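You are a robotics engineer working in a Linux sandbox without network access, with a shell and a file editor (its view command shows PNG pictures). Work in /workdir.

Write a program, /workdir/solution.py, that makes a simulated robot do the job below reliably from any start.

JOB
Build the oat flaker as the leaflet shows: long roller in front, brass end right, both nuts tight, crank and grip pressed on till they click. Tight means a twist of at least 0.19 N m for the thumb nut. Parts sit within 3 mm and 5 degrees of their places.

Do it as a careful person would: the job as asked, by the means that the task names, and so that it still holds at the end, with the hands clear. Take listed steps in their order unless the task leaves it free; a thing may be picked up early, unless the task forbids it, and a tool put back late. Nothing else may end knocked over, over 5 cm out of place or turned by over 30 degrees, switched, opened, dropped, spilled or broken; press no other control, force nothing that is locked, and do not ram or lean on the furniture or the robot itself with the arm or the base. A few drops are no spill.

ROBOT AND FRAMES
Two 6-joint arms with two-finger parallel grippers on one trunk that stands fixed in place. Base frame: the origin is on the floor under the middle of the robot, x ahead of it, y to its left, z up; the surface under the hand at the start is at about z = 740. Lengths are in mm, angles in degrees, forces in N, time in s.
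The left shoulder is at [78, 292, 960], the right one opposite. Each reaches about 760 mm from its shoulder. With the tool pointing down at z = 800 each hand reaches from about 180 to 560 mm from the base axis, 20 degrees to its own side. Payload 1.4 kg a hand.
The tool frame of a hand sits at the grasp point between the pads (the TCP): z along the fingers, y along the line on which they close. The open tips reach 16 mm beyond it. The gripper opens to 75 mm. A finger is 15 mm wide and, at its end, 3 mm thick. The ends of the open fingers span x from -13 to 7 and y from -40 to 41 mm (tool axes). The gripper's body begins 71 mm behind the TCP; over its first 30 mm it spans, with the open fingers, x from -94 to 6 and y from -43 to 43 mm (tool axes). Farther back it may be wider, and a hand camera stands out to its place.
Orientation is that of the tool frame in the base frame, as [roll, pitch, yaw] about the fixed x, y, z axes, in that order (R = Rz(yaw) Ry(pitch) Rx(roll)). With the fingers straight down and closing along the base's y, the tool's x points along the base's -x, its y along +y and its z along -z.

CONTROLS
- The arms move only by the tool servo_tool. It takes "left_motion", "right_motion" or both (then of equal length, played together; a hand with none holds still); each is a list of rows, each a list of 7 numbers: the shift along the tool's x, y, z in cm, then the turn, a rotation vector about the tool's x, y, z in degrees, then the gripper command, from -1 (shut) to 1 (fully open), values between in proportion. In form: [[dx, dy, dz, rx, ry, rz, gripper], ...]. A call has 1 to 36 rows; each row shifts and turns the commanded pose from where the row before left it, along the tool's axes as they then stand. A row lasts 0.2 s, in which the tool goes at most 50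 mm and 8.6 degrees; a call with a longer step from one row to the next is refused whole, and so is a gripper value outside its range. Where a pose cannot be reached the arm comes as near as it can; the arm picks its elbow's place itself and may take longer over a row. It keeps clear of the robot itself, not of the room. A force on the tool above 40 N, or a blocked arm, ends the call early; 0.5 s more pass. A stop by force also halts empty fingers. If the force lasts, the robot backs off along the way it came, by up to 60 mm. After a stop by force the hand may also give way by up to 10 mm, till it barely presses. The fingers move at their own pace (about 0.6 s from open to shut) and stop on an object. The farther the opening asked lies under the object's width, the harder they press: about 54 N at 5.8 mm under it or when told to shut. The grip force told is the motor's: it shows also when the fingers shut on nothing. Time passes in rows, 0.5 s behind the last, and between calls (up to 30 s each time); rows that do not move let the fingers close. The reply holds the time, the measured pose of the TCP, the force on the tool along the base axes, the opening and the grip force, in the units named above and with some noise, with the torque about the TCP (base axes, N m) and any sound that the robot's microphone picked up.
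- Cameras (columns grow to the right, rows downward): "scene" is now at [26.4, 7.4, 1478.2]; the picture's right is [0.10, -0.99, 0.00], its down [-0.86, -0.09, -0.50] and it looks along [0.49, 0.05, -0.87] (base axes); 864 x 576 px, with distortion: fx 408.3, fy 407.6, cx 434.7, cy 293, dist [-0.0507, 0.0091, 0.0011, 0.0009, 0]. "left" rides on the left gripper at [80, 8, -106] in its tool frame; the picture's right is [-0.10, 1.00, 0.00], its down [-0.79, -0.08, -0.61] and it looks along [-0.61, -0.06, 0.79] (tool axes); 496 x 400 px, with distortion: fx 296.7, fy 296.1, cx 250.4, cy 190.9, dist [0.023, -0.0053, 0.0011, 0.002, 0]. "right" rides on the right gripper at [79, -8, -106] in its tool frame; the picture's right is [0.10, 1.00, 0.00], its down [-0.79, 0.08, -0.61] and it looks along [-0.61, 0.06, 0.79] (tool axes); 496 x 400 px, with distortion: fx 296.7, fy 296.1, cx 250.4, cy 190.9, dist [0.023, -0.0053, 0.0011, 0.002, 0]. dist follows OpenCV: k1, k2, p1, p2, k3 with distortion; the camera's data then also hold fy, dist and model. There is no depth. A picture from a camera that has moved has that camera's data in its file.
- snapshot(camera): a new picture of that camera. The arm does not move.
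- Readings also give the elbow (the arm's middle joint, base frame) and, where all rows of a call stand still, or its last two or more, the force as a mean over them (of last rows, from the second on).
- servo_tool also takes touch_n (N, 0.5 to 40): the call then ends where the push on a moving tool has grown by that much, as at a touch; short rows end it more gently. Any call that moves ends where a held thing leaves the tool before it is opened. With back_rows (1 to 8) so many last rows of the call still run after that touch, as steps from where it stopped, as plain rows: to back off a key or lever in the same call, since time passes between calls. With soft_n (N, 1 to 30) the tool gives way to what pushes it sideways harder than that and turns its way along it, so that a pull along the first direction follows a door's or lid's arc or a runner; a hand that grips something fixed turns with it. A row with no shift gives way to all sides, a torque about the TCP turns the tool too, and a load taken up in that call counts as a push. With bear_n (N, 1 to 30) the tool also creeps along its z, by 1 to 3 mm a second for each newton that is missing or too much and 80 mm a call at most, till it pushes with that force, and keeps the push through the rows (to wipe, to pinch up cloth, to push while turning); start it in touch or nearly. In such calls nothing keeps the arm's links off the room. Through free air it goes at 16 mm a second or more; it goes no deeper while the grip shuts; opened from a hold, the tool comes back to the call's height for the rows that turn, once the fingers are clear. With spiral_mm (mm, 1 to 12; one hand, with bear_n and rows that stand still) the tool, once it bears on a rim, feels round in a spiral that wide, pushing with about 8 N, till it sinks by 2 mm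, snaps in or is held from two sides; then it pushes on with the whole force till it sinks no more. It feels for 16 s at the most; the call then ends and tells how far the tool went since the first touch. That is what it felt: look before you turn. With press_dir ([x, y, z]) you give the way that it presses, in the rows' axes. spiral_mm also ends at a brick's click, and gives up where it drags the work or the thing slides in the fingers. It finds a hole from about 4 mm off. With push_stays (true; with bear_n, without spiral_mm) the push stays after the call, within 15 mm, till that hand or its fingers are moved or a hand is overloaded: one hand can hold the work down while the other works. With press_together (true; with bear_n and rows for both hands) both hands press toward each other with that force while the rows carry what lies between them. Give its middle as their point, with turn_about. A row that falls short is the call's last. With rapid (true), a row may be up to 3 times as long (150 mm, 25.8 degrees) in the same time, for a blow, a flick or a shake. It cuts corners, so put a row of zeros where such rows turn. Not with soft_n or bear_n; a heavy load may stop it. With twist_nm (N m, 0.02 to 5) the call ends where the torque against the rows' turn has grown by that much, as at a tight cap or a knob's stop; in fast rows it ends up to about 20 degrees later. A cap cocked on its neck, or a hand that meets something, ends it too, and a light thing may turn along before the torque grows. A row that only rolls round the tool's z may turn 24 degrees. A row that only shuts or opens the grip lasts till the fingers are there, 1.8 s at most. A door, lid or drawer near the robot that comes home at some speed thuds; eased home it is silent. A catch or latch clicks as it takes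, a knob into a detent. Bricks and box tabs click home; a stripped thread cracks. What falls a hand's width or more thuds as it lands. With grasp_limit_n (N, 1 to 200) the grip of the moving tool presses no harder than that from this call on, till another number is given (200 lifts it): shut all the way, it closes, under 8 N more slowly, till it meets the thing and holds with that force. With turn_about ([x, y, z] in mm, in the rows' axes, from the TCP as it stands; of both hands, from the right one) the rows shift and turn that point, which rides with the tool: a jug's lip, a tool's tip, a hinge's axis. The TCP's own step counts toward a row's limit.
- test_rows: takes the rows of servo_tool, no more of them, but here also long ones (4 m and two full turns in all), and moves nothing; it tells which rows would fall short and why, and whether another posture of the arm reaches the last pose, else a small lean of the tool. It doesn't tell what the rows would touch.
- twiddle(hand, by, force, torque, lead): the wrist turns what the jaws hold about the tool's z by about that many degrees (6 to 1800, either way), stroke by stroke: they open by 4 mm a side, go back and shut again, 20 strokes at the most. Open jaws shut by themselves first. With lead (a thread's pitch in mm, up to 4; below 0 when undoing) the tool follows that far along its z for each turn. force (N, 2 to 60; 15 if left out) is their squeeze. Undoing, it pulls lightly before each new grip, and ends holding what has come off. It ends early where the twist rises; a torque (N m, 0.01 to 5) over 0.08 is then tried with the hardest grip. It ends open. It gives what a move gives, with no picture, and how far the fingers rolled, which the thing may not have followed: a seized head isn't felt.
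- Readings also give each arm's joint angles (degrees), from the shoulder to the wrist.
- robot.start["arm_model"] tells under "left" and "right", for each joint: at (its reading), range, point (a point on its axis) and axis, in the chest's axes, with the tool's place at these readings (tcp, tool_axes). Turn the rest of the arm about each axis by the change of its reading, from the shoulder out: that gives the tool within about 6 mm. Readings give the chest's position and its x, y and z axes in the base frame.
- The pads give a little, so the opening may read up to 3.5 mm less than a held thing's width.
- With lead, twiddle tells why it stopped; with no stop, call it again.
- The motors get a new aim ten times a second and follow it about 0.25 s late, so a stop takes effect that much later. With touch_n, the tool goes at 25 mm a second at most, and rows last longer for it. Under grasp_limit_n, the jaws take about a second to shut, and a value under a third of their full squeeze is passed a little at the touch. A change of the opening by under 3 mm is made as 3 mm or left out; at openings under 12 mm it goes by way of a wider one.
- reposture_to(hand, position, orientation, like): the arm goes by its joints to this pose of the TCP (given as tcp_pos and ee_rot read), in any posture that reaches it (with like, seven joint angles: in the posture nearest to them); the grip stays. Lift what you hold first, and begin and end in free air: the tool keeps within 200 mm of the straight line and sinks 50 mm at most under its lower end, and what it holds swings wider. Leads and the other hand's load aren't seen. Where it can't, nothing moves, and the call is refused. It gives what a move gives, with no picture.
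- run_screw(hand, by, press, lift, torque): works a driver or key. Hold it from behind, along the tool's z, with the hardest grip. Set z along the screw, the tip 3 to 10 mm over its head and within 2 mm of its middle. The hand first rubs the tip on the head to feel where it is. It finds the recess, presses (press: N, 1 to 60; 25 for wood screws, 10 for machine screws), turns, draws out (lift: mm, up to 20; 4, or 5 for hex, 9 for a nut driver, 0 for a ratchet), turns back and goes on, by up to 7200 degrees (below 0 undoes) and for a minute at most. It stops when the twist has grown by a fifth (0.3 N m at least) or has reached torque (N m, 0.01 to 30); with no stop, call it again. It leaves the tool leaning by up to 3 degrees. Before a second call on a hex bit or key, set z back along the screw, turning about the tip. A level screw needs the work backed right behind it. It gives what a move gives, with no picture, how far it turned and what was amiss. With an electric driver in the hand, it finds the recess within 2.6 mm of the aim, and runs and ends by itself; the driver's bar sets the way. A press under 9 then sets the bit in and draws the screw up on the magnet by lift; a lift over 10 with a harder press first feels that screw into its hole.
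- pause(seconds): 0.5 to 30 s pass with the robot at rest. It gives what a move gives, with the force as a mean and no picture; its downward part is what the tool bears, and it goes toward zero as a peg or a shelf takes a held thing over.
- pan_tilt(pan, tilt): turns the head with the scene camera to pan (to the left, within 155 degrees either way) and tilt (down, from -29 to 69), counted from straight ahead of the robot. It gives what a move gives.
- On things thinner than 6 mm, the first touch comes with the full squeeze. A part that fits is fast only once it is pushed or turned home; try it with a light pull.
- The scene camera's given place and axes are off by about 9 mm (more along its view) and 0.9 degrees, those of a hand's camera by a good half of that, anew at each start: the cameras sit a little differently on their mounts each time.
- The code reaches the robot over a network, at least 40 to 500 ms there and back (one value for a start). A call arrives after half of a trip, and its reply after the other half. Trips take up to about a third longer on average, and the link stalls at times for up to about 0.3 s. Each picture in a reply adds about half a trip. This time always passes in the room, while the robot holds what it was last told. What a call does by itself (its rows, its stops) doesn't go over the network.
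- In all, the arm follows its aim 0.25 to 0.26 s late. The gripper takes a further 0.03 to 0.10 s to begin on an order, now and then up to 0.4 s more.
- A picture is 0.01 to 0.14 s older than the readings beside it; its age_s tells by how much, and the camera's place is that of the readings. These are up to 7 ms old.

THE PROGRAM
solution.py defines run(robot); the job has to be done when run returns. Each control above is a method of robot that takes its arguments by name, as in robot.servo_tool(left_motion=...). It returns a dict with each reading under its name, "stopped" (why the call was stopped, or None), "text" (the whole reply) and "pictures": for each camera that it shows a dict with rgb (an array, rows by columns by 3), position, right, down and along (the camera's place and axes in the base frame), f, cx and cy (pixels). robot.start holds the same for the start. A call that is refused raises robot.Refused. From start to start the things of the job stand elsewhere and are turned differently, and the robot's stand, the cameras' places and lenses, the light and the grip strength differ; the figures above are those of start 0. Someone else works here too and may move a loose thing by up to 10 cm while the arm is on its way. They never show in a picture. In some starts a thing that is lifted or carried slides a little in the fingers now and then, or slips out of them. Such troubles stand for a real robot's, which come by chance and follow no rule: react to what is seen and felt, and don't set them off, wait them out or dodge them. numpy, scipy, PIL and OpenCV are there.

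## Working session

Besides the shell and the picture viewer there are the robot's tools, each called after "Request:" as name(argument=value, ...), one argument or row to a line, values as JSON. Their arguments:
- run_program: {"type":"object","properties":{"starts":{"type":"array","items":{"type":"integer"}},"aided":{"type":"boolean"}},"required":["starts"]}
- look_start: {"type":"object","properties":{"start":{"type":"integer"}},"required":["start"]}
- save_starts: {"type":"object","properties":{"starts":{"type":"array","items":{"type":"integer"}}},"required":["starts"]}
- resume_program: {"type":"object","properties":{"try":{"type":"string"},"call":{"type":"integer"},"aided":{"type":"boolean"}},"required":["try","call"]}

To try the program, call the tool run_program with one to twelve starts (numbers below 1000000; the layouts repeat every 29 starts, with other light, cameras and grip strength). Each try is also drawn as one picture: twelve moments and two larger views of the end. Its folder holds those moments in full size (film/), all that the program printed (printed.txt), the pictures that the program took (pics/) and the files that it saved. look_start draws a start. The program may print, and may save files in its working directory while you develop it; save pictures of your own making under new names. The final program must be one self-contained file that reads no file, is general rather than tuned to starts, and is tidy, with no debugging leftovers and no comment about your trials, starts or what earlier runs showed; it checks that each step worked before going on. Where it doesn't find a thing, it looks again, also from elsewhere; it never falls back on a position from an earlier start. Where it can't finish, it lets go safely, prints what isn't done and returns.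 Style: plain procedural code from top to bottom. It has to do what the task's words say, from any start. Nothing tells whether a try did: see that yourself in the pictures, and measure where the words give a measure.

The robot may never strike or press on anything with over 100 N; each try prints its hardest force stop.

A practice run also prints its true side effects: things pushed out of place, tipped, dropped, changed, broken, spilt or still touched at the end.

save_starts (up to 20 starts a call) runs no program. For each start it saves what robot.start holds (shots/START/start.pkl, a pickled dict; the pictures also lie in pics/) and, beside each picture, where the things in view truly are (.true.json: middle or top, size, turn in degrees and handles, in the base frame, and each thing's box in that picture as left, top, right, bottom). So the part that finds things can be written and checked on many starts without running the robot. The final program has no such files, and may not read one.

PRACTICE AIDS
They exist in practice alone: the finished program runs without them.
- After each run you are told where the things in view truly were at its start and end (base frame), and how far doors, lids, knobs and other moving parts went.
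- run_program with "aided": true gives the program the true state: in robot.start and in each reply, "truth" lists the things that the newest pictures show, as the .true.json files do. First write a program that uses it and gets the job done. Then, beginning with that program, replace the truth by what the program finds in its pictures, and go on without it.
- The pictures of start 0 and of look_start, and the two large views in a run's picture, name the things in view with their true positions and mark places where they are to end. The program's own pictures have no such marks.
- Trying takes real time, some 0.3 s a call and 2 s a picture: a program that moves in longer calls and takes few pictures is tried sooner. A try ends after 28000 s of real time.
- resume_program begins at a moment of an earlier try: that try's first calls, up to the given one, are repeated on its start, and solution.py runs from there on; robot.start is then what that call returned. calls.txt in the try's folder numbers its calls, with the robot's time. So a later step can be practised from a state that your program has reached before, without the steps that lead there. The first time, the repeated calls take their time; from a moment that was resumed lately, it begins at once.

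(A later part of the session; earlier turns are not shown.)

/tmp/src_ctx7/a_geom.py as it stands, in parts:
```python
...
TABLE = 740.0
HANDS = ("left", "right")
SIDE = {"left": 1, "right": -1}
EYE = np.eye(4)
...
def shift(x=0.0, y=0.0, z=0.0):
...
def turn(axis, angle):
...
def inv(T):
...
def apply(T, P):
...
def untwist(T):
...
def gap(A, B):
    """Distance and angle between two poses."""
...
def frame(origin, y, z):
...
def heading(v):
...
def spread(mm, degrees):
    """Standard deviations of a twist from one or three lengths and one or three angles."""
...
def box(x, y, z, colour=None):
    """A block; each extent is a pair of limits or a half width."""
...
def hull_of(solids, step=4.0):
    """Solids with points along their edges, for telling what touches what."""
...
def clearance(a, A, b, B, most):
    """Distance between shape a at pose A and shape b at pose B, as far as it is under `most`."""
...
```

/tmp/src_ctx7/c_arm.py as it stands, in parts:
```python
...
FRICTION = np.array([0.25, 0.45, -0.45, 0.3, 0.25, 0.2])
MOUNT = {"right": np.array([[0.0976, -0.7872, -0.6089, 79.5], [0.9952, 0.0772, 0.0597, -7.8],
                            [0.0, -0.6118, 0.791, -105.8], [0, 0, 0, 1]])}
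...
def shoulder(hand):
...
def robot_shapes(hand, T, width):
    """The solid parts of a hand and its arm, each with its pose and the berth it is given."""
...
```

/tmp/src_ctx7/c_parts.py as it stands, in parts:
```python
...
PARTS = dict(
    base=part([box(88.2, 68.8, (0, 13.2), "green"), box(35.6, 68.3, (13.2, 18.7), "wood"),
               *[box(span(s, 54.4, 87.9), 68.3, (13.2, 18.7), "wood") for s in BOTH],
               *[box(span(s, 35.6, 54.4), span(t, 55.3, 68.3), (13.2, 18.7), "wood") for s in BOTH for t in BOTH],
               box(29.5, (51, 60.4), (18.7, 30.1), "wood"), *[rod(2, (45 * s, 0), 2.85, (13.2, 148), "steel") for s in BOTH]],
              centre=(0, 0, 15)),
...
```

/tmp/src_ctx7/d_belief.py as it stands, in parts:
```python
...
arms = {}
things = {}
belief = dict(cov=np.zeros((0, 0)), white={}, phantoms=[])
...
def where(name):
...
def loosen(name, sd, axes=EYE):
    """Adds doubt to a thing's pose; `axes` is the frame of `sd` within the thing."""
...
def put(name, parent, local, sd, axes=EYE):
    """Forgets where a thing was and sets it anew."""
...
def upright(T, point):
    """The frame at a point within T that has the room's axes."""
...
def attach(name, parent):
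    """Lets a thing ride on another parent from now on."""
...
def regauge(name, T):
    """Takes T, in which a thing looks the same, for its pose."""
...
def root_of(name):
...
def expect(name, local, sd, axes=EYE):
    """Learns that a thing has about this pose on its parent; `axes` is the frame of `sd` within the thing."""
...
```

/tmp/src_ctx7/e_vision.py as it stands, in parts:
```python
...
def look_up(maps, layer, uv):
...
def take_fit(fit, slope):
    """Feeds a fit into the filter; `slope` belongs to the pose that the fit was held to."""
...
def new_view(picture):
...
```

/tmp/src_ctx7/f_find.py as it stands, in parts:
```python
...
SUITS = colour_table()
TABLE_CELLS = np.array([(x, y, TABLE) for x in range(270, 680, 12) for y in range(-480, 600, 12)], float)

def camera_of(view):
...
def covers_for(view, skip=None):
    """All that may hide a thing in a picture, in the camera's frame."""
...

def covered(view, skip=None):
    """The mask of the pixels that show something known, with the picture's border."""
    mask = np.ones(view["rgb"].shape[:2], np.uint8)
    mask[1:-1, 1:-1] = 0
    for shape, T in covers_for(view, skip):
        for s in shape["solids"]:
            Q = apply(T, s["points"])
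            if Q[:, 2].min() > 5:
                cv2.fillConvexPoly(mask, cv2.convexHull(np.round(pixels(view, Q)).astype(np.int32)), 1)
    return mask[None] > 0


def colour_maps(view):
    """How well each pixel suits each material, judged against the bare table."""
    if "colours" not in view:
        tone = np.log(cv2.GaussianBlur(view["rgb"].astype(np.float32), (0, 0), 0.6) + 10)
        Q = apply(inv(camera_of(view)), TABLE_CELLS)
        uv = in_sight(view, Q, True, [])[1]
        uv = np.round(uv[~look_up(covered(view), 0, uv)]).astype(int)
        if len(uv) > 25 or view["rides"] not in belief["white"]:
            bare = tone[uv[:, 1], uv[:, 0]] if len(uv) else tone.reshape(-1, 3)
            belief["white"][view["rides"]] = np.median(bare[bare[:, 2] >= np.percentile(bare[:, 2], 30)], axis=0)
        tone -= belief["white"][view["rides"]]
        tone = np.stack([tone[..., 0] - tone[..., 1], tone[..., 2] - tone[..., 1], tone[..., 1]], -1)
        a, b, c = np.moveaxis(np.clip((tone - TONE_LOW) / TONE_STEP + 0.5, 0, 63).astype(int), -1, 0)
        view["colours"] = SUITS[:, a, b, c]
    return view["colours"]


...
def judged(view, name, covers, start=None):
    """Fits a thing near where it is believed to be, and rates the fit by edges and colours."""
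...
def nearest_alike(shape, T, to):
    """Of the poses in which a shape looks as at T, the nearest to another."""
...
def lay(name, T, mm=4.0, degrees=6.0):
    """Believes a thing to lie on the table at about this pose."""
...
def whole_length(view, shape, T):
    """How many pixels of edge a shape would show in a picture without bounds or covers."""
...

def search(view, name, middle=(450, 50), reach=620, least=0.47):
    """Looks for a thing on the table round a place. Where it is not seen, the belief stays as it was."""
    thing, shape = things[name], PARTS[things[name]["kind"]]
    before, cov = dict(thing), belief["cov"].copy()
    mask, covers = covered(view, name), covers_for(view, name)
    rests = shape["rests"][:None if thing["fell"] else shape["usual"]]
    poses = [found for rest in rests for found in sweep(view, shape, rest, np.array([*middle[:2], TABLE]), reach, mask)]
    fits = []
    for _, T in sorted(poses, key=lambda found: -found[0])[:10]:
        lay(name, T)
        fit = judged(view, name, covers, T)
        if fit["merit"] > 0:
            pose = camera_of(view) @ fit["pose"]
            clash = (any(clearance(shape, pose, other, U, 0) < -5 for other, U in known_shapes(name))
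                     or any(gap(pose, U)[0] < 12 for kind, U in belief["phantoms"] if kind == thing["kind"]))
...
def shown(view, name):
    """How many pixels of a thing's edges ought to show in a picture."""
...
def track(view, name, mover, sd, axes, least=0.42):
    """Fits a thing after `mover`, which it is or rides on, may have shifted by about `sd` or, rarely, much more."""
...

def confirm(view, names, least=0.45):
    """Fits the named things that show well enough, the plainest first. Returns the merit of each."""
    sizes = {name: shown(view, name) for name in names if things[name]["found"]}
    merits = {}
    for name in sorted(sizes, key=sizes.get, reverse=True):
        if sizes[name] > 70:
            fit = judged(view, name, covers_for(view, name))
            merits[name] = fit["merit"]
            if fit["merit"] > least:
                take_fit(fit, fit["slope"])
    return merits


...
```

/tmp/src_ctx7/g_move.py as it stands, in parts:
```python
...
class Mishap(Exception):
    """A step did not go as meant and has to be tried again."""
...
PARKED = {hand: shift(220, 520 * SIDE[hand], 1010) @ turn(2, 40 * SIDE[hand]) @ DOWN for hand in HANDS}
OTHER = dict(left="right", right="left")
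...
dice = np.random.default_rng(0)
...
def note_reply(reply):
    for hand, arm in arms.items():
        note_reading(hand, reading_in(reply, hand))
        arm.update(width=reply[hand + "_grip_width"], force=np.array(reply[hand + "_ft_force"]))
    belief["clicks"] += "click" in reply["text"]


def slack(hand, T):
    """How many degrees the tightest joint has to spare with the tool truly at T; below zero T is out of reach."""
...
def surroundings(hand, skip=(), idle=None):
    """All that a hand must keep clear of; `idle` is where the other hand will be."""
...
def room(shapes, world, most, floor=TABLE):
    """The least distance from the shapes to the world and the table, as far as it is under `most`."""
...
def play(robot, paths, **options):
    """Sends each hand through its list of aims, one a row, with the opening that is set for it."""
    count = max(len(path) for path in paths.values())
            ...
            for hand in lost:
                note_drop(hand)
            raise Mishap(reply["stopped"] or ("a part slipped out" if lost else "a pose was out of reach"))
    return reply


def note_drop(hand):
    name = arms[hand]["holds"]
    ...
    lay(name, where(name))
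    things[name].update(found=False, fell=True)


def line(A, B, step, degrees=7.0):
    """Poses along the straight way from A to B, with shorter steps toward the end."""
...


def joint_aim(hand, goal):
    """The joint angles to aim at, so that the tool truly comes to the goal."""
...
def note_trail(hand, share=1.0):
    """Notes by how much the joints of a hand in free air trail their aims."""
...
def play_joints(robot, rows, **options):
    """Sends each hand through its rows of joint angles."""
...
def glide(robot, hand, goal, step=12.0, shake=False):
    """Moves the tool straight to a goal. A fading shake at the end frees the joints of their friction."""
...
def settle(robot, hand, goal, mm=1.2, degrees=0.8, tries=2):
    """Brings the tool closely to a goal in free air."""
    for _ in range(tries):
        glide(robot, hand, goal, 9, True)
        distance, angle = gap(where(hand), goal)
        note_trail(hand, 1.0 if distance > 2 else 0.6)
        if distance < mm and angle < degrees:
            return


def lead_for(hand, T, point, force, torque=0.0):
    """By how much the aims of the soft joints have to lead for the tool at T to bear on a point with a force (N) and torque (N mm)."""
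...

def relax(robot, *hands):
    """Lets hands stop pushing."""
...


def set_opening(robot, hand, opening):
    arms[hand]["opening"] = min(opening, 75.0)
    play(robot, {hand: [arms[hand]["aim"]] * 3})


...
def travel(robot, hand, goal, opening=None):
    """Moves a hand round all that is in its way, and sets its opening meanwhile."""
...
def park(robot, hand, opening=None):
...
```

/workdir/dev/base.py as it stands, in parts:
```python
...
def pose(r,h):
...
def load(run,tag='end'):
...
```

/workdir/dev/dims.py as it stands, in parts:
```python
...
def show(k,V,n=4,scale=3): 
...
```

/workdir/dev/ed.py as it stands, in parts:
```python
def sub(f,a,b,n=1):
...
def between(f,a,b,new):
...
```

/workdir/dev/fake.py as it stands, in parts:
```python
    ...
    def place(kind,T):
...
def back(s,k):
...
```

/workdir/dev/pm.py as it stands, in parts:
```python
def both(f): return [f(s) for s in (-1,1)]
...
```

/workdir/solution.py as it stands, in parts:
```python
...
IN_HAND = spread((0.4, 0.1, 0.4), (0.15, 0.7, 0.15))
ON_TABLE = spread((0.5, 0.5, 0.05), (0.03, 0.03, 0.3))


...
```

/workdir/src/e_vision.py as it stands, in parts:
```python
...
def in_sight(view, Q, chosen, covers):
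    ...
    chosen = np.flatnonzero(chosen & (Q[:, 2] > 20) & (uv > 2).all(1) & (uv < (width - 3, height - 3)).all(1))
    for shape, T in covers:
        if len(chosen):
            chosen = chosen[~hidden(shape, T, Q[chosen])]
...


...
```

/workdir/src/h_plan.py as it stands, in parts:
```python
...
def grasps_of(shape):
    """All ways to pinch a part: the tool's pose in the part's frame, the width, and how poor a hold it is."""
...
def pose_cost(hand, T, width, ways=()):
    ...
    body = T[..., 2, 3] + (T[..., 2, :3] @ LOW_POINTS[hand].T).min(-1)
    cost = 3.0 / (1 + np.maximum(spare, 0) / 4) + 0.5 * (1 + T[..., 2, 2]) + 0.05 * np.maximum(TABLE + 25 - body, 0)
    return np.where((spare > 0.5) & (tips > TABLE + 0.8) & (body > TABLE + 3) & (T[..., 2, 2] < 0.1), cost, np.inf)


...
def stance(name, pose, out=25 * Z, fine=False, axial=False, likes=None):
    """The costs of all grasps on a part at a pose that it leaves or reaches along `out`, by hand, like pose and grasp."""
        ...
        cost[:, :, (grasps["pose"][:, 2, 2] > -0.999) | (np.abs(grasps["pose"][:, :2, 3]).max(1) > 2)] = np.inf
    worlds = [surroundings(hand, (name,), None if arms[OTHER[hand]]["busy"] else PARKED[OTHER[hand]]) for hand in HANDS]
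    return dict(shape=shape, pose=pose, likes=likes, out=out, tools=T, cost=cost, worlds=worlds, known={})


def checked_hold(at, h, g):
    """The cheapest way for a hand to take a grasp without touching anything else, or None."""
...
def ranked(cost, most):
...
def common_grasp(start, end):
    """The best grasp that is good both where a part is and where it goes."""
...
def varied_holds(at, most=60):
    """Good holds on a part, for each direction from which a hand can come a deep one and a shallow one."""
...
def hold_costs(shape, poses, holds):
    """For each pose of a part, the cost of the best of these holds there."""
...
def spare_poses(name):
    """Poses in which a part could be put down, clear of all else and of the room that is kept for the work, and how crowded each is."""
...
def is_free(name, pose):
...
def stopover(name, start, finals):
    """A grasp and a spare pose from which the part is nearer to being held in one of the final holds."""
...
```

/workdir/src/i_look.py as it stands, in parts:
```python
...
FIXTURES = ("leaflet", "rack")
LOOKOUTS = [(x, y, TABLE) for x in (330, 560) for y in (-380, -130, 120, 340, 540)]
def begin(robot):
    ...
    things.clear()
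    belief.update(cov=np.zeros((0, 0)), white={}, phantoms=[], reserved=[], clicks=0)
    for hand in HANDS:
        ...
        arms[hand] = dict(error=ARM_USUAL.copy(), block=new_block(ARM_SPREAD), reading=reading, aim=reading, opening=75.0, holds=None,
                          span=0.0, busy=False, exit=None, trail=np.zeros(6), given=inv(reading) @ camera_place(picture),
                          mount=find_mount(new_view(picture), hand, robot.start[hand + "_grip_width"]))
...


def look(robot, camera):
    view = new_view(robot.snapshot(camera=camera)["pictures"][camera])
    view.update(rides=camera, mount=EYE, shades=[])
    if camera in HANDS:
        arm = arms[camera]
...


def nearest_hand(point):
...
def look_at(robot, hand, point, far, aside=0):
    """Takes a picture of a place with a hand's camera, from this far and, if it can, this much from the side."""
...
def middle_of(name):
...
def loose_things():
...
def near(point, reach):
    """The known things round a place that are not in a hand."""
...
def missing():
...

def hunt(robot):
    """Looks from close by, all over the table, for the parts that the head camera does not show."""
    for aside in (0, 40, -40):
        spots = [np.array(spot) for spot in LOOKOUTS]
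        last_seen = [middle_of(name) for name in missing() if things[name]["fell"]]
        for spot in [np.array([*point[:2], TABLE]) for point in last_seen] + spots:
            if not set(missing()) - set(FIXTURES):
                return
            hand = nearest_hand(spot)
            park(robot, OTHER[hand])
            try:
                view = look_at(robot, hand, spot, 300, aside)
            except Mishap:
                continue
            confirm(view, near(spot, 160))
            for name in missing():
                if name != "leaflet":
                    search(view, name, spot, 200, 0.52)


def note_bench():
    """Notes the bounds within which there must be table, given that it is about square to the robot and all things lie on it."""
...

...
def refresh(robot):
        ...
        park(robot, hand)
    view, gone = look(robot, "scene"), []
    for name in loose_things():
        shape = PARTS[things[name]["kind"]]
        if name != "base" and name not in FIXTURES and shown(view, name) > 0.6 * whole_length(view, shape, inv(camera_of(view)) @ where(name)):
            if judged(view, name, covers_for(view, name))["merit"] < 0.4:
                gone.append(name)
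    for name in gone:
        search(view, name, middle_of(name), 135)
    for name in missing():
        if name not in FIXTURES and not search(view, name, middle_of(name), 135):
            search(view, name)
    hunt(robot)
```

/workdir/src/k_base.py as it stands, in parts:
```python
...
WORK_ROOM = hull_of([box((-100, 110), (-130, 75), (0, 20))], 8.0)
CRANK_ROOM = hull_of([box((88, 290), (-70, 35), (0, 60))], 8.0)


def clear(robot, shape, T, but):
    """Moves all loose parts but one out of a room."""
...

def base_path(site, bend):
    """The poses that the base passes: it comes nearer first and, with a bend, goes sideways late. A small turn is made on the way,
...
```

View /tmp/m.png

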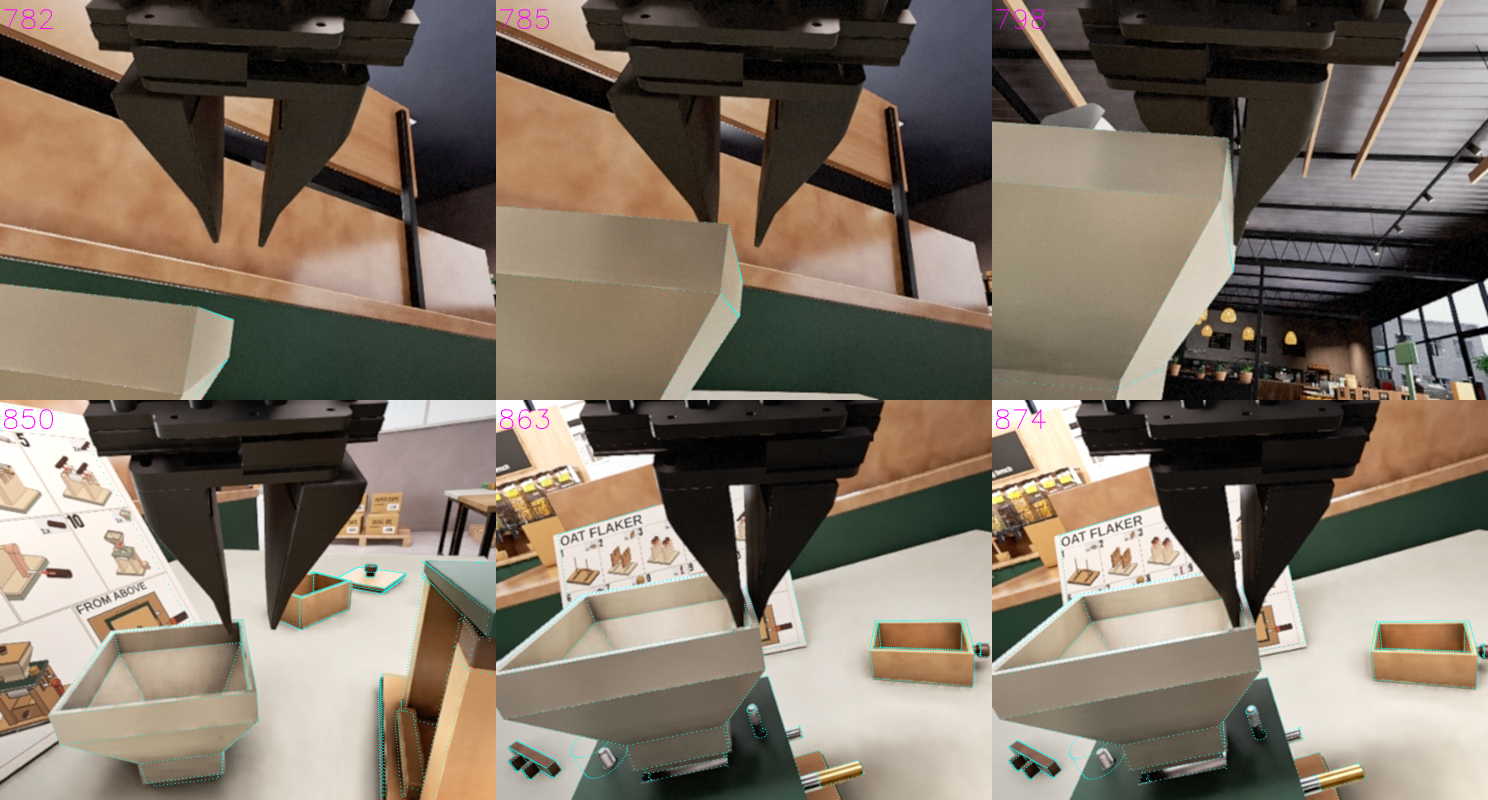

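```bash
cd /workdir; cp -r src /tmp/src_ctx8; cat > /tmp/e1.py <<'EOF'
exec(open('/workdir/dev/ed.py').read())
# ---- g_move
sub('src/g_move.py','''        arm.update(width=reply[hand + "_grip_width"], force=np.array(reply[hand + "_ft_force"]))
    belief["clicks"] += "click" in reply["text"]
''','''        arm.update(width=reply[hand + "_grip_width"], force=np.array(reply[hand + "_ft_force"]), torque=np.array(reply[hand + "_torque"]))
    belief["clicked"] |= "click" in reply["text"]
''')
sub('src/g_move.py','''    for _ in range(tries):
        glide(robot, hand, goal, 9, True)
        distance, angle = gap(where(hand), goal)
''','''    for _ in range(tries):
        free = arms[hand]["force"]
        glide(robot, hand, goal, 9, True)
        distance, angle = gap(where(hand), goal)
        if distance > 7 and np.linalg.norm(arms[hand]["force"] - free) > 9:
            relax(robot, hand)
            raise Mishap("the %s hand met something" % hand)
''')
sub('src/g_move.py','''def relax(robot, *hands):''','''def bearing_on(hand, T, point, force, torque=0.0):
    """The joint angles to aim at, so that the tool stays at T while it bears on a point."""
    return joint_aim(hand, T) + lead_for(hand, T, point, force, torque)


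def relax(robot, *hands):''')
sub('src/g_move.py','''def set_opening(robot, hand, opening):
    arms[hand]["opening"] = min(opening, 75.0)
    play(robot, {hand: [arms[hand]["aim"]] * 3})
''','''def set_opening(robot, hand, opening, squeeze=200):
    arms[hand]["opening"] = min(opening, 75.0)
    play(robot, {hand: [arms[hand]["aim"]] * 3}, grasp_limit_n=squeeze)
''')
sub('src/g_move.py','''    things[name].update(found=False, fell=True)
''','''    things[name].update(found=False, fell=True)
''')
between('src/g_move.py','def note_drop(hand):','def line(A, B','''def lose(name):
    """Notes that a part is no longer where it was believed to be, and may lie on any side."""
    lay(name, where(name))
    things[name].update(found=False, fell=True)


''')
sub('src/g_move.py','''                note_drop(hand)
''','''                lose(arms[hand]["holds"])
                arms[hand].update(holds=None, span=0.0)
''')
# ---- h_plan
sub('src/h_plan.py','''    cost = 3.0 / (1 + np.maximum(spare, 0) / 4) + 0.5 * (1 + T[..., 2, 2]) + 0.05 * np.maximum(TABLE + 25 - body, 0)
''','''    gaze = T[..., 2, :3] @ MOUNT[hand][:3, 2]
    cost = 3.0 / (1 + np.maximum(spare, 0) / 4) + 0.5 * (1 + T[..., 2, 2]) + 0.05 * np.maximum(TABLE + 25 - body, 0) + 2 * np.maximum(gaze + 0.3, 0)
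''')
sub('src/h_plan.py','''    worlds = [surroundings(hand, (name,), None if arms[OTHER[hand]]["busy"] else PARKED[OTHER[hand]]) for hand in HANDS]
''','''    worlds = [surroundings(hand, (name,), PARKED[OTHER[hand]]) for hand in HANDS]
''')
# ---- i_look
sub('src/i_look.py','reserved=[], clicks=0)','reserved=[], clicked=False)')
sub('src/i_look.py','span=0.0, busy=False, exit=None','span=0.0, exit=None')
sub('src/i_look.py','''    view = new_view(robot.snapshot(camera=camera)["pictures"][camera])
    view.update(rides=camera, mount=EYE, shades=[])
''','''    reply = robot.snapshot(camera=camera)
    belief["clicked"] |= "click" in reply["text"]
    view = dict(new_view(reply["pictures"][camera]), rides=camera, mount=EYE, shades=[])
''')
EOF
python3 /tmp/e1.py; python3 - <<'EOF'
import pickle
f=open('/workdir/runs/020_start12/calls.pkl','rb')
for i in range(3):
    r=pickle.load(f); print(r[1],{k:v for k,v in r[3].items() if k!='text'}.keys())
print(r[3]['text'])
EOF
grep -m3 snapshot runs/020_start12/calls.txt
```

```text
pan_tilt dict_keys(['stopped', 'time_s', 'left_tcp_pos', 'left_ee_rot', 'left_ft_force', 'left_torque', 'left_grip_width', 'left_gripper_force', 'left_joint angles', 'left_elbow', 'right_tcp_pos', 'right_ee_rot', 'right_ft_force', 'right_torque', 'right_grip_width', 'right_gripper_force', 'right_joint angles', 'right_elbow', 'chest position', 'chest axes', 'head pan, tilt'])
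servo_tool dict_keys(['stopped', 'time_s', 'left_tcp_pos', 'left_ee_rot', 'left_ft_force', 'left_torque', 'left_grip_width', 'left_gripper_force', 'left_joint angles', 'left_elbow', 'right_tcp_pos', 'right_ee_rot', 'right_ft_force', 'right_torque', 'right_grip_width', 'right_gripper_force', 'right_joint angles', 'right_elbow', "left joints allow a turn about the tool's z of", 'chest position', 'chest axes', 'head pan, tilt'])
servo_tool dict_keys(['stopped', 'time_s', 'left_tcp_pos', 'left_ee_rot', 'left_ft_force', 'left_torque', 'left_grip_width', 'left_gripper_force', 'left_joint angles', 'left_elbow', 'right_tcp_pos', 'right_ee_rot', 'right_ft_force', 'right_torque', 'right_grip_width', 'right_gripper_force', 'right_joint angles', 'right_elbow', "right joints allow a turn about the tool's z of", 'chest position', 'chest axes', 'head pan, tilt'])
time_s: 8.1
left_tcp_pos: [218.8, 516.5, 1009.6]
left_ee_rot: [179.2, -0.2, -140.5]
left_ft_force: [-0.4, -0.9, -1.0]
left_torque: [0.0, 0.0, 0.0]
left_grip_width: 75.0
left_gripper_force: 0.0
left_joint angles: [-51.3, 8.9, 0.0, 88.2, 82.9, 90.9, -11.8]
left_elbow: [98.2, 346.9, 1220.8]
right_tcp_pos: [219.6, -518.9, 1009.5]
right_ee_rot: [-179.1, -0.3, 140.3]
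right_ft_force: [1.7, -1.4, 0.8]
right_torque: [-0.07, 0.04, 0.0]
right_grip_width: 75.0
right_gripper_force: 0.0
right_joint angles: [-51.4, 9.6, 0.0, 87.5, 83.0, 90.9, -11.7]
right_elbow: [100.0, -350.0, 1219.9]
right joints allow a turn about the tool's z of: [140.0, -110.0]
chest position: [0.2, -0.1, 960.0]
chest axes: [[1.0, 0.0, 0.0], [0.0, 1.0, 0.0], [0.0, 0.0, 1.0]]
head pan, tilt: [4.9, 59.9]
4 8.4 s snapshot
5 8.9 s snapshot
7 33.3 s snapshot
```

```bash
cd /workdir; cat > src/j_handle.py <<'EOF'


# ------------------------------------------------------------------ handling parts

IN_HAND = spread((0.4, 0.1, 0.4), (0.15, 0.7, 0.15))
LANE = hull_of([box((-40, 220), 80, (0, 60))], 8.0)


def track_held(view, name):
    return track(view, name, name, IN_HAND, inv(things[name]["local"]))


def is_in_place(robot, hand, name):
    """Looks at a part with a hand's camera. If it is not where it was believed to be, looks for it round there."""
    view, root, point = look(robot, hand), root_of(name), middle_of(name)
    confirm(view, [other for other in near(point, 110) if root_of(other) != root])
    if track_loose(view, root) or shown(view, name) < 70 or things[name]["vouched"]:
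        return True
    if len(members_of(root)) > 1:
        track_loose(look_at(robot, hand, point, 300), root, 8)
    elif not search(view, name, point, 130) and not search(look_at(robot, hand, point, 300), name, point, 150):
        belief["phantoms"].append((things[name]["kind"], where(name)))
        lose(name)
    things[name]["vouched"] = things[name]["found"] and np.linalg.norm(middle_of(name) - point) < 3
    return False


def check_place(robot, hand, name):
    if not is_in_place(robot, hand, name):
        raise Mishap("the %s was not where it had been seen" % name)


def outside(hold, T):
    """The pose on a hold's way out from the tool pose T at which the open hand is well clear."""
    hand, world = hold["hand"], surroundings(hold["hand"])
    poses = [shift(*hold["way"] * share) @ T for share in (1.0, 1.5, 2.0, 2.5)]
    rooms = [room(robot_shapes(hand, U, hold["opening"]), world, 15) if slack(hand, U) > 0 else -1 for U in poses]
    return poses[np.argmax(np.array(rooms) - 1.5 * np.arange(4) - 99 * (np.minimum.accumulate(rooms) < 2))]


def reach_for(robot, name, hold, grasp):
    """Brings the open fingers round a part; `grasp` is the tool's pose in the part's frame."""
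    hand = hold["hand"]
    park(robot, OTHER[hand])
    travel(robot, hand, outside(hold, where(name) @ grasp), hold["opening"])
    arms[hand]["hold"] = hold
    for share in (0.55, 0.0):
        check_place(robot, hand, name)
        T = where(name) @ grasp
        if slack(hand, T) < -2 or room(robot_shapes(hand, T, hold["opening"]), surroundings(hand), 0, TABLE - 1) < -0.5:
            raise Mishap("the %s has to be taken another way" % name)
        settle(robot, hand, shift(*hold["way"] * share) @ T, 3.0 if share else 1.3, 2.0 if share else 1.0)


def draw_back(robot, hold):
    """Opens a hand where it is and draws it back."""
    hand = hold["hand"]
    arms[hand].update(holds=None, span=0.0, exit=outside(hold, where(hand)))
    set_opening(robot, hand, hold["opening"])
    glide(robot, hand, arms[hand]["exit"], 10)
    note_trail(hand)


def take(robot, name, hold, out):
    """Grasps a part and draws it out of its place."""
    hand, shape = hold["hand"], PARTS[things[name]["kind"]]
    arm, (grasp, width, fault) = arms[hand], (grasps_of(shape)[key][hold["g"]] for key in ("pose", "width", "fault"))
    regauge(name, nearest_alike(shape, where(name), hold["pose"]))
    reach_for(robot, name, hold, grasp)
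    set_opening(robot, hand, 0)
    things[name]["vouched"] = False
    if arm["width"] < 0.3 or fault < LOOSE and not width - 4.5 < arm["width"] < width + 2.5:
        loosen(name, 8 * ON_TABLE, upright(where(name), shape["centre"]))
        raise Mishap("the fingers missed the %s" % name)
    attach(name, hand)
    if fault < LOOSE:
        loosen(name, spread((0.5, 3, 0.5), (3, 1.0, 3)), inv(things[name]["local"]))
        expect(name, inv(grasp), spread((30, 0.25, 30), (0.6, 45, 0.6)), inv(things[name]["local"]))
    else:
        loosen(name, spread(2, 10), inv(things[name]["local"]))
    arm.update(holds=name, span=width if fault < LOOSE else arm["width"], exit=shift(*out) @ where(hand))
    for _ in range(2):
        if gap(where(hand), arm["exit"])[0] > 6:
            glide(robot, hand, arm["exit"], 8)
            note_trail(hand)
    track_held(look(robot, hand), name)


def set_down(robot, name, hold):
    """Puts the part that a hand holds on the table."""
    hand, shape = hold["hand"], PARTS[things[name]["kind"]]

    def tool(height):
        return shift(z=height) @ hold["pose"] @ inv(things[name]["local"])

    travel(robot, hand, tool(25))
    view = look(robot, hand)
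    track_held(view, name)
    confirm(view, near(hold["pose"][:3, 3], 130))
    settle(robot, hand, tool(7), 3.0, 2.0)
    glide(robot, hand, tool(-5), 3)
    offset = apply(where(name), shape["centre"]) - apply(hold["pose"], shape["centre"])
    lay(name, shift(*offset[:2]) @ hold["pose"], 2.0, 3.0)
    things[name]["fell"] = True
    draw_back(robot, hold)
    is_in_place(robot, hand, name)


def way_out(name):
    """How a part is first lifted or drawn out."""
    thing = things[name]
    if thing["parent"]:
        return thing["out"]
    return Z * (45 if thing["kind"] in ("long", "short") else 25)


def move_aside(robot, names, finals=()):
    """Puts the first of these parts that can be moved down elsewhere; with final holds given, so that it comes nearer to being
    held in one of them. Returns whether there was one."""
    for name in names:
        start = stance(name, where(name), way_out(name))
        holds = stopover(name, start, finals)
        if holds:
            take(robot, name, holds[0], start["out"])
            set_down(robot, name, holds[1])
            return True
    return False


def in_the_way(shape, poses, berth):
    return [name for name in loose_things() if name not in ("base", "leaflet")
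            and min(clearance(shape, T, PARTS[things[name]["kind"]], where(name), berth) for T in poses) < berth]


def clear(robot, shape, T, but):
    """Keeps a room free from now on, and moves all loose parts but one out of it. Returns how many were moved."""
    belief["reserved"].append((shape, T))
    return sum(move_aside(robot, [name]) for name in in_the_way(shape, [T], 1) if name not in (but, *FIXTURES))


def uncover(robot, name):
    """Clears a lane from a part toward the nearer shoulder. Returns whether anything was moved."""
    point = middle_of(name)
    moved = clear(robot, LANE, shift(*point[:2], TABLE) @ turn(2, heading(shoulder(nearest_hand(point))[:3, 3] - point)), name)
    belief["reserved"].pop()
    return moved > 0


def put_away(robot, hand):
    """Puts down what a hand holds, wherever that can be done with the grasp that it has."""
    name, g = arms[hand]["holds"], arms[hand]["hold"]["g"]
    shape = PARTS[things[name]["kind"]]
    poses, crowding = spare_poses(name)
    for k, in ranked(hold_costs(shape, poses, [arms[hand]["hold"]]) + crowding, 60):
        hold = is_free(name, poses[k]) and checked_hold(stance(name, poses[k]), HANDS.index(hand), g)
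        if hold:
            return set_down(robot, name, hold)
    raise Mishap("there is no room to put the %s down" % name)


def recover(robot):
    """Takes both hands out of the work and empties them."""
    for hand in HANDS[::-1]:
        arm = arms[hand]
        if not arm["holds"] and arm["opening"] < 5:
            set_opening(robot, hand, arm["hold"]["opening"])
        goal, arm["exit"] = arm["exit"], None
        if goal is not None and gap(where(hand), goal)[0] > 8:
            glide(robot, hand, goal, 6)
    for hand, arm in arms.items():
        if arm["holds"]:
            put_away(robot, hand)


def spare(kind):
    """The parts of a kind that are still to be placed; one that is partly in its place comes before all others."""
    names = [name for name, thing in things.items() if thing["kind"] == kind and thing["found"] and not thing["placed"]]
    if not names:
        raise Mishap("no %s is to be seen" % kind)
    return [name for name in names if things[name]["parent"]] or names


def fetch(robot, kind, pose, out, **wishes):
    """Takes a part of a kind so that it can be brought to a pose. Returns its name and the hold at that pose."""
    for _ in range(5):
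        names = sorted(spare(kind), key=lambda name: np.linalg.norm(middle_of(name) - pose[:3, 3]))
        for name in names:
            start, end = stance(name, where(name), way_out(name)), stance(name, pose, out, fine=True, **wishes)
            holds = common_grasp(start, end)
            if holds:
                take(robot, name, holds[0], start["out"])
                return name, holds[1]
        if not move_aside(robot, names, varied_holds(end)) and not uncover(robot, names[0]):
            break
    raise Mishap("no %s can be held as needed" % kind)


# ------------------------------------------------------------------ fitting parts together

PLAY = dict(long=spread((0.5, 0.05, 0.05), 0.05), crank=spread((0.5, 0.05, 0.05), (2, 0.1, 0.1)))
STIR = dict(push=1.5, aside=4.0)


def seat_for(name, hold, host, seat, out):
    """A seat as the hand has to meet it, given that the part may be held in another of its like poses."""
    shape = PARTS[things[name]["kind"]]
    lever = min(60, 1.2 * shape["radius"]) if shape["spin"] is None and out[2] else 0
    return dict(name=name, hand=hold["hand"], host=host, local=seat @ hold["like"], out=out, lever=lever)


def tool_over(fit, height):
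    return where(fit["host"]) @ shift(*fit["out"] * height) @ fit["local"] @ inv(things[fit["name"]]["local"])


def height_of(fit):
    return (apply(inv(where(fit["host"])), where(fit["name"])[:3, 3]) - fit["local"][:3, 3]) @ fit["out"]


def inward(fit):
    return -where(fit["host"])[:3, :3] @ fit["out"]


def inspect(robot, fit):
    """Looks at a held part and at the work, with the head camera too if the hand's does not show both."""
    held = work = False
    for camera in (fit["hand"], "scene"):
        if not (held and work):
            view = look(robot, camera)
            held |= track_held(view, fit["name"])
            work |= track_loose(view, "base")
            if fit["host"] in PLAY:
                track(view, fit["host"], fit["host"], PLAY[fit["host"]], EYE)
    return held and work


def lead(robot, fit, heights, push=0.0, aside=0.0):
    """Aims the part at these heights over its seat, one a row, with a push behind it.

    Meanwhile it is stirred sideways and about its way with a fading force, so that it finds its fit."""
    hand, way = fit["hand"], inward(fit)
    point = where(fit["name"])[:3, 3]
    first = np.cross(way, X if abs(way[0]) < 0.7 else Y)
    first /= np.linalg.norm(first)
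    phases, rows = dice.uniform(0, 2 * np.pi, 5), []
    for k, height in enumerate(heights):
        wave = np.sin(2 * np.pi * k / np.array([6.1, 4.6, 9.7, 5.3, 4.0]) + phases) * (k < len(heights) - 1)
        start = min(1, (k + 1) / 3)
        stir = start * aside * (1 - 0.6 * k / len(heights)) * wave
        wrench = start * push * way + stir[0] * first + stir[1] * np.cross(way, first), fit["lever"] * stir[2] * way
        rows.append(bearing_on(hand, tool_over(fit, height), point, *wrench) + 1.3 * FRICTION * np.r_[wave[[3, 4, 4]], 0, 0, 0])
    play_joints(robot, {hand: rows})


def line_up(robot, fit, height):
    """Holds the part still, by sight, straight before its seat."""
    hand = fit["hand"]
    for _ in range(4):
        settle(robot, hand, tool_over(fit, height), tries=1)
        inspect(robot, fit)
        off = untwist(inv(where(fit["name"])) @ where(fit["host"]) @ shift(*fit["out"] * height_of(fit)) @ fit["local"])
        if np.linalg.norm(off[:3]) < 1.1 and np.degrees(np.linalg.norm(off[3:])) < 0.8:
            return


def slide_on(robot, fit, gates, home):
    """Leads a part on toward its seat, stirring it where it catches. Returns whether it came within `home` of the seat."""
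    stalls = 0
    while stalls < 3 and height_of(fit) > home:
        before = height_of(fit)
        if not stalls:
            goal = max(0, before - 24, *[gate - 4 for gate in gates if gate < before + 3])
            pace = np.clip((before - goal) / 8, 1, 3)
            lead(robot, fit, np.r_[np.arange(before - pace, goal, -pace), goal, goal, goal])
            moved = before - height_of(fit) > max(1.5, min(before - goal - 2, 12))
        else:
            at_gate = min(abs(before + 0.5 - gate) for gate in gates) < 2.5
            lead(robot, fit, [before - 1] * 20, *((STIR["push"], STIR["aside"]) if at_gate else (1 + 2 * stalls, 3)))
            moved = before - height_of(fit) > 2.2
        stalls = 0 if moved else stalls + 1
    relax(robot, fit["hand"])
    if stalls:
        inspect(robot, fit)
    return height_of(fit) < home + 1.3


def slide_in(robot, fit, gates, home=1.2):
    """Leads a part to its seat past its gates, the rims that it has to be lined up with. If it sticks, draws it back and tries anew."""
    for _ in range(10):
        if height_of(fit) > gates[0]:
            line_up(robot, fit, gates[0] + 4)
        if slide_on(robot, fit, gates, home):
            return
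        lead(robot, fit, height_of(fit) + np.array([2, 4, 6, 8, 8]))
    raise Mishap("the %s would not go in" % fit["name"])


def insert(robot, fit, gates, home=1.2):
    """Carries a held part to its seat and sets it in."""
    hand = fit["hand"]
    travel(robot, hand, tool_over(fit, gates[0] + 22))
    if not inspect(robot, fit):
        loosen(fit["name"], 8 * IN_HAND, inv(things[fit["name"]]["local"]))
        if not track_held(look(robot, hand), fit["name"]):
            raise Mishap("the %s has shifted in the fingers" % fit["name"])
    settle(robot, hand, tool_over(fit, gates[0] + 8), tries=1)
    slide_in(robot, fit, gates, home)


def let_go(robot, fit, hold):
    """Leaves a part on its host."""
    things[fit["name"]]["out"] = (arms[fit["hand"]]["exit"] - where(fit["hand"]))[:3, 3]
    attach(fit["name"], fit["host"])
    draw_back(robot, hold)


def find_among(view, name, host, poses, sd):
    """Believes a part to have that one of several poses on a host which fits the picture best; the first is favoured.
    Returns whether it is seen there."""
    cov, covers, fits = belief["cov"], covers_for(view, name), []
    for k, local in enumerate(poses):
        belief["cov"] = cov.copy()
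        put(name, host, local, sd)
        fit = judged(view, name, covers)
        fits.append((fit["trust"] + 0.02 * (k == 0), fit, local, belief["cov"]))
    _, fit, things[name]["local"], belief["cov"] = max(fits, key=lambda found: found[0])
    if fit["trust"] > 0.45:
        take_fit(fit, fit["slope"])
    return fit["trust"] > 0.45


def views_of(robot, hand, name):
    """Pictures of a part on the work: from where a hand is and then, as long as more are asked for, from round about."""
    point = middle_of(name)
    for eye, aside in ((hand, None), (hand, 0), (OTHER[hand], 0), (hand, 45 * SIDE[hand])):
        if aside is not None:
            park(robot, OTHER[eye])
        view = look(robot, eye) if aside is None else look_at(robot, eye, point, 250, aside)
        things[name]["found"] = False
        track_loose(view, "base")
        things[name]["found"] = True
        yield view


def check_seated(robot, hand, name, seat, out):
    """Makes sure by sight that a part that was let go sits in its seat."""
    host, left, doubts = things[name]["parent"], things[name]["local"], 0
    seat = nearest_alike(PARTS[things[name]["kind"]], seat, left)
    for view in views_of(robot, hand, name):
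        if find_among(view, name, host, [shift(*out * height) @ seat for height in (0, 3, 6, 12)] + [left], spread(0.6, 0.7)):
            distance, angle = gap(things[name]["local"], seat)
            if distance < 2.4 and angle < 4:
                expect(name, seat, spread(0.5, 0.5))
                things[name]["placed"] = True
                return
            doubts += 1
            if doubts > 1:
                raise Mishap("the %s does not sit in its place" % name)
    if not doubts:
        lose(name)
    raise Mishap("the %s is not to be seen in its place" % name)
EOF
cat > /tmp/e2.py <<'EOF'
exec(open('/workdir/dev/ed.py').read())
between('src/k_base.py','def clear(robot','def base_path','')
sub('src/k_base.py','''CRANK_ROOM = hull_of([box((88, 290), (-70, 35), (0, 60))], 8.0)
''','')
sub('src/f_find.py','''def confirm(view, names''','''def members_of(root):
    return [name for name, thing in things.items() if thing["found"] and root_of(name) == root]


def track_loose(view, root, scale=1):
    """Fits a thing that stands on the table and may have been nudged, with all that is built on it."""
    members = members_of(root)
    plainest = max(members, key=lambda name: shown(view, name))
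    seen = track(view, plainest, root, scale * ON_TABLE, upright(where(root), PARTS[things[root]["kind"]]["centre"]))
    merits = confirm(view, set(members) - {plainest})
    return seen or max(merits.values(), default=0) > 0.5


def confirm(view, names''')
sub('src/f_find.py','''TABLE_CELLS = ''','''ON_TABLE = spread((0.5, 0.5, 0.05), (0.03, 0.03, 0.3))
TABLE_CELLS = ''')
sub('src/f_find.py','''def search(view, name, middle=(450, 50), reach=620, least=0.47):
    """Looks for a thing on the table round a place. Where it is not seen, the belief stays as it was."""
''','''def search(view, name, middle=(450, 50), reach=620, least=0.47, level=0.0):
    """Looks for a thing round a place, on the table or on a level of the work. Where it is not seen, the belief stays as it was."""
''')
sub('src/f_find.py','''    mask, covers = covered(view, name), covers_for(view, name)
''','''    covers = covers_for(view, name)
    mask = covered(view, view["shades"] if level else covers)
''')
sub('src/f_find.py','np.array([*middle[:2], TABLE]), reach, mask)]','np.array([*middle[:2], TABLE + level]), reach, mask)]')
sub('src/f_find.py','''def covered(view, skip=None):
    """The mask of the pixels that show something known, with the picture's border."""''','''def covered(view, covers):
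    """The mask of the pixels that show one of the covers, with the picture's border."""''')
sub('src/f_find.py','''    for shape, T in covers_for(view, skip):
        for s in''','''    for shape, T in covers:
        for s in''')
sub('src/f_find.py','look_up(covered(view), 0, uv)','look_up(covered(view, covers_for(view)), 0, uv)')
between('src/i_look.py','def hunt(robot)','def note_bench','''def hunt(robot):
    """Looks from close by, all over the table and on top of the work, for the parts that the head camera does not show."""
    for aside in (0, 40, -40):
        spots = [(*middle_of(name)[:2], TABLE) for name in missing() if things[name]["fell"]]
        for spot in np.array(spots + [(*middle_of("base")[:2], TABLE)] * bool(spots) + LOOKOUTS):
            if not set(missing()) - set(FIXTURES):
                return
            hand = nearest_hand(spot - (0, aside, 0))
            park(robot, OTHER[hand])
            try:
                view = look_at(robot, hand, spot, 300, aside)
            except Mishap:
                continue
            confirm(view, near(spot, 160))
            for name in missing():
                if name != "leaflet" and not search(view, name, spot, 200, 0.52) and things[name]["fell"]:
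                    search(view, name, middle_of("base"), 95, 0.55, 137.9 if things["deck"]["placed"] else 18.7)


''')
between('src/i_look.py','''    view, gone = look(robot, "scene"), []''','''    for name in missing():
        if name not in FIXTURES and not''','''    view, gone = look(robot, "scene"), []
    for root in set(loose_things()) - set(FIXTURES):
        name = max(members_of(root), key=lambda name: shown(view, name))
        if shown(view, name) > 0.6 * whole_length(view, PARTS[things[name]["kind"]], inv(camera_of(view)) @ where(name)):
            if judged(view, name, covers_for(view, name))["merit"] < 0.4:
                gone.append(root)
    for root in sorted(gone):
        if len(members_of(root)) > 1:
            track_loose(view, root, 8)
        else:
            search(view, root, middle_of(root), 135)
''')
EOF
python3 /tmp/e2.py
```

```text
(no output)
```

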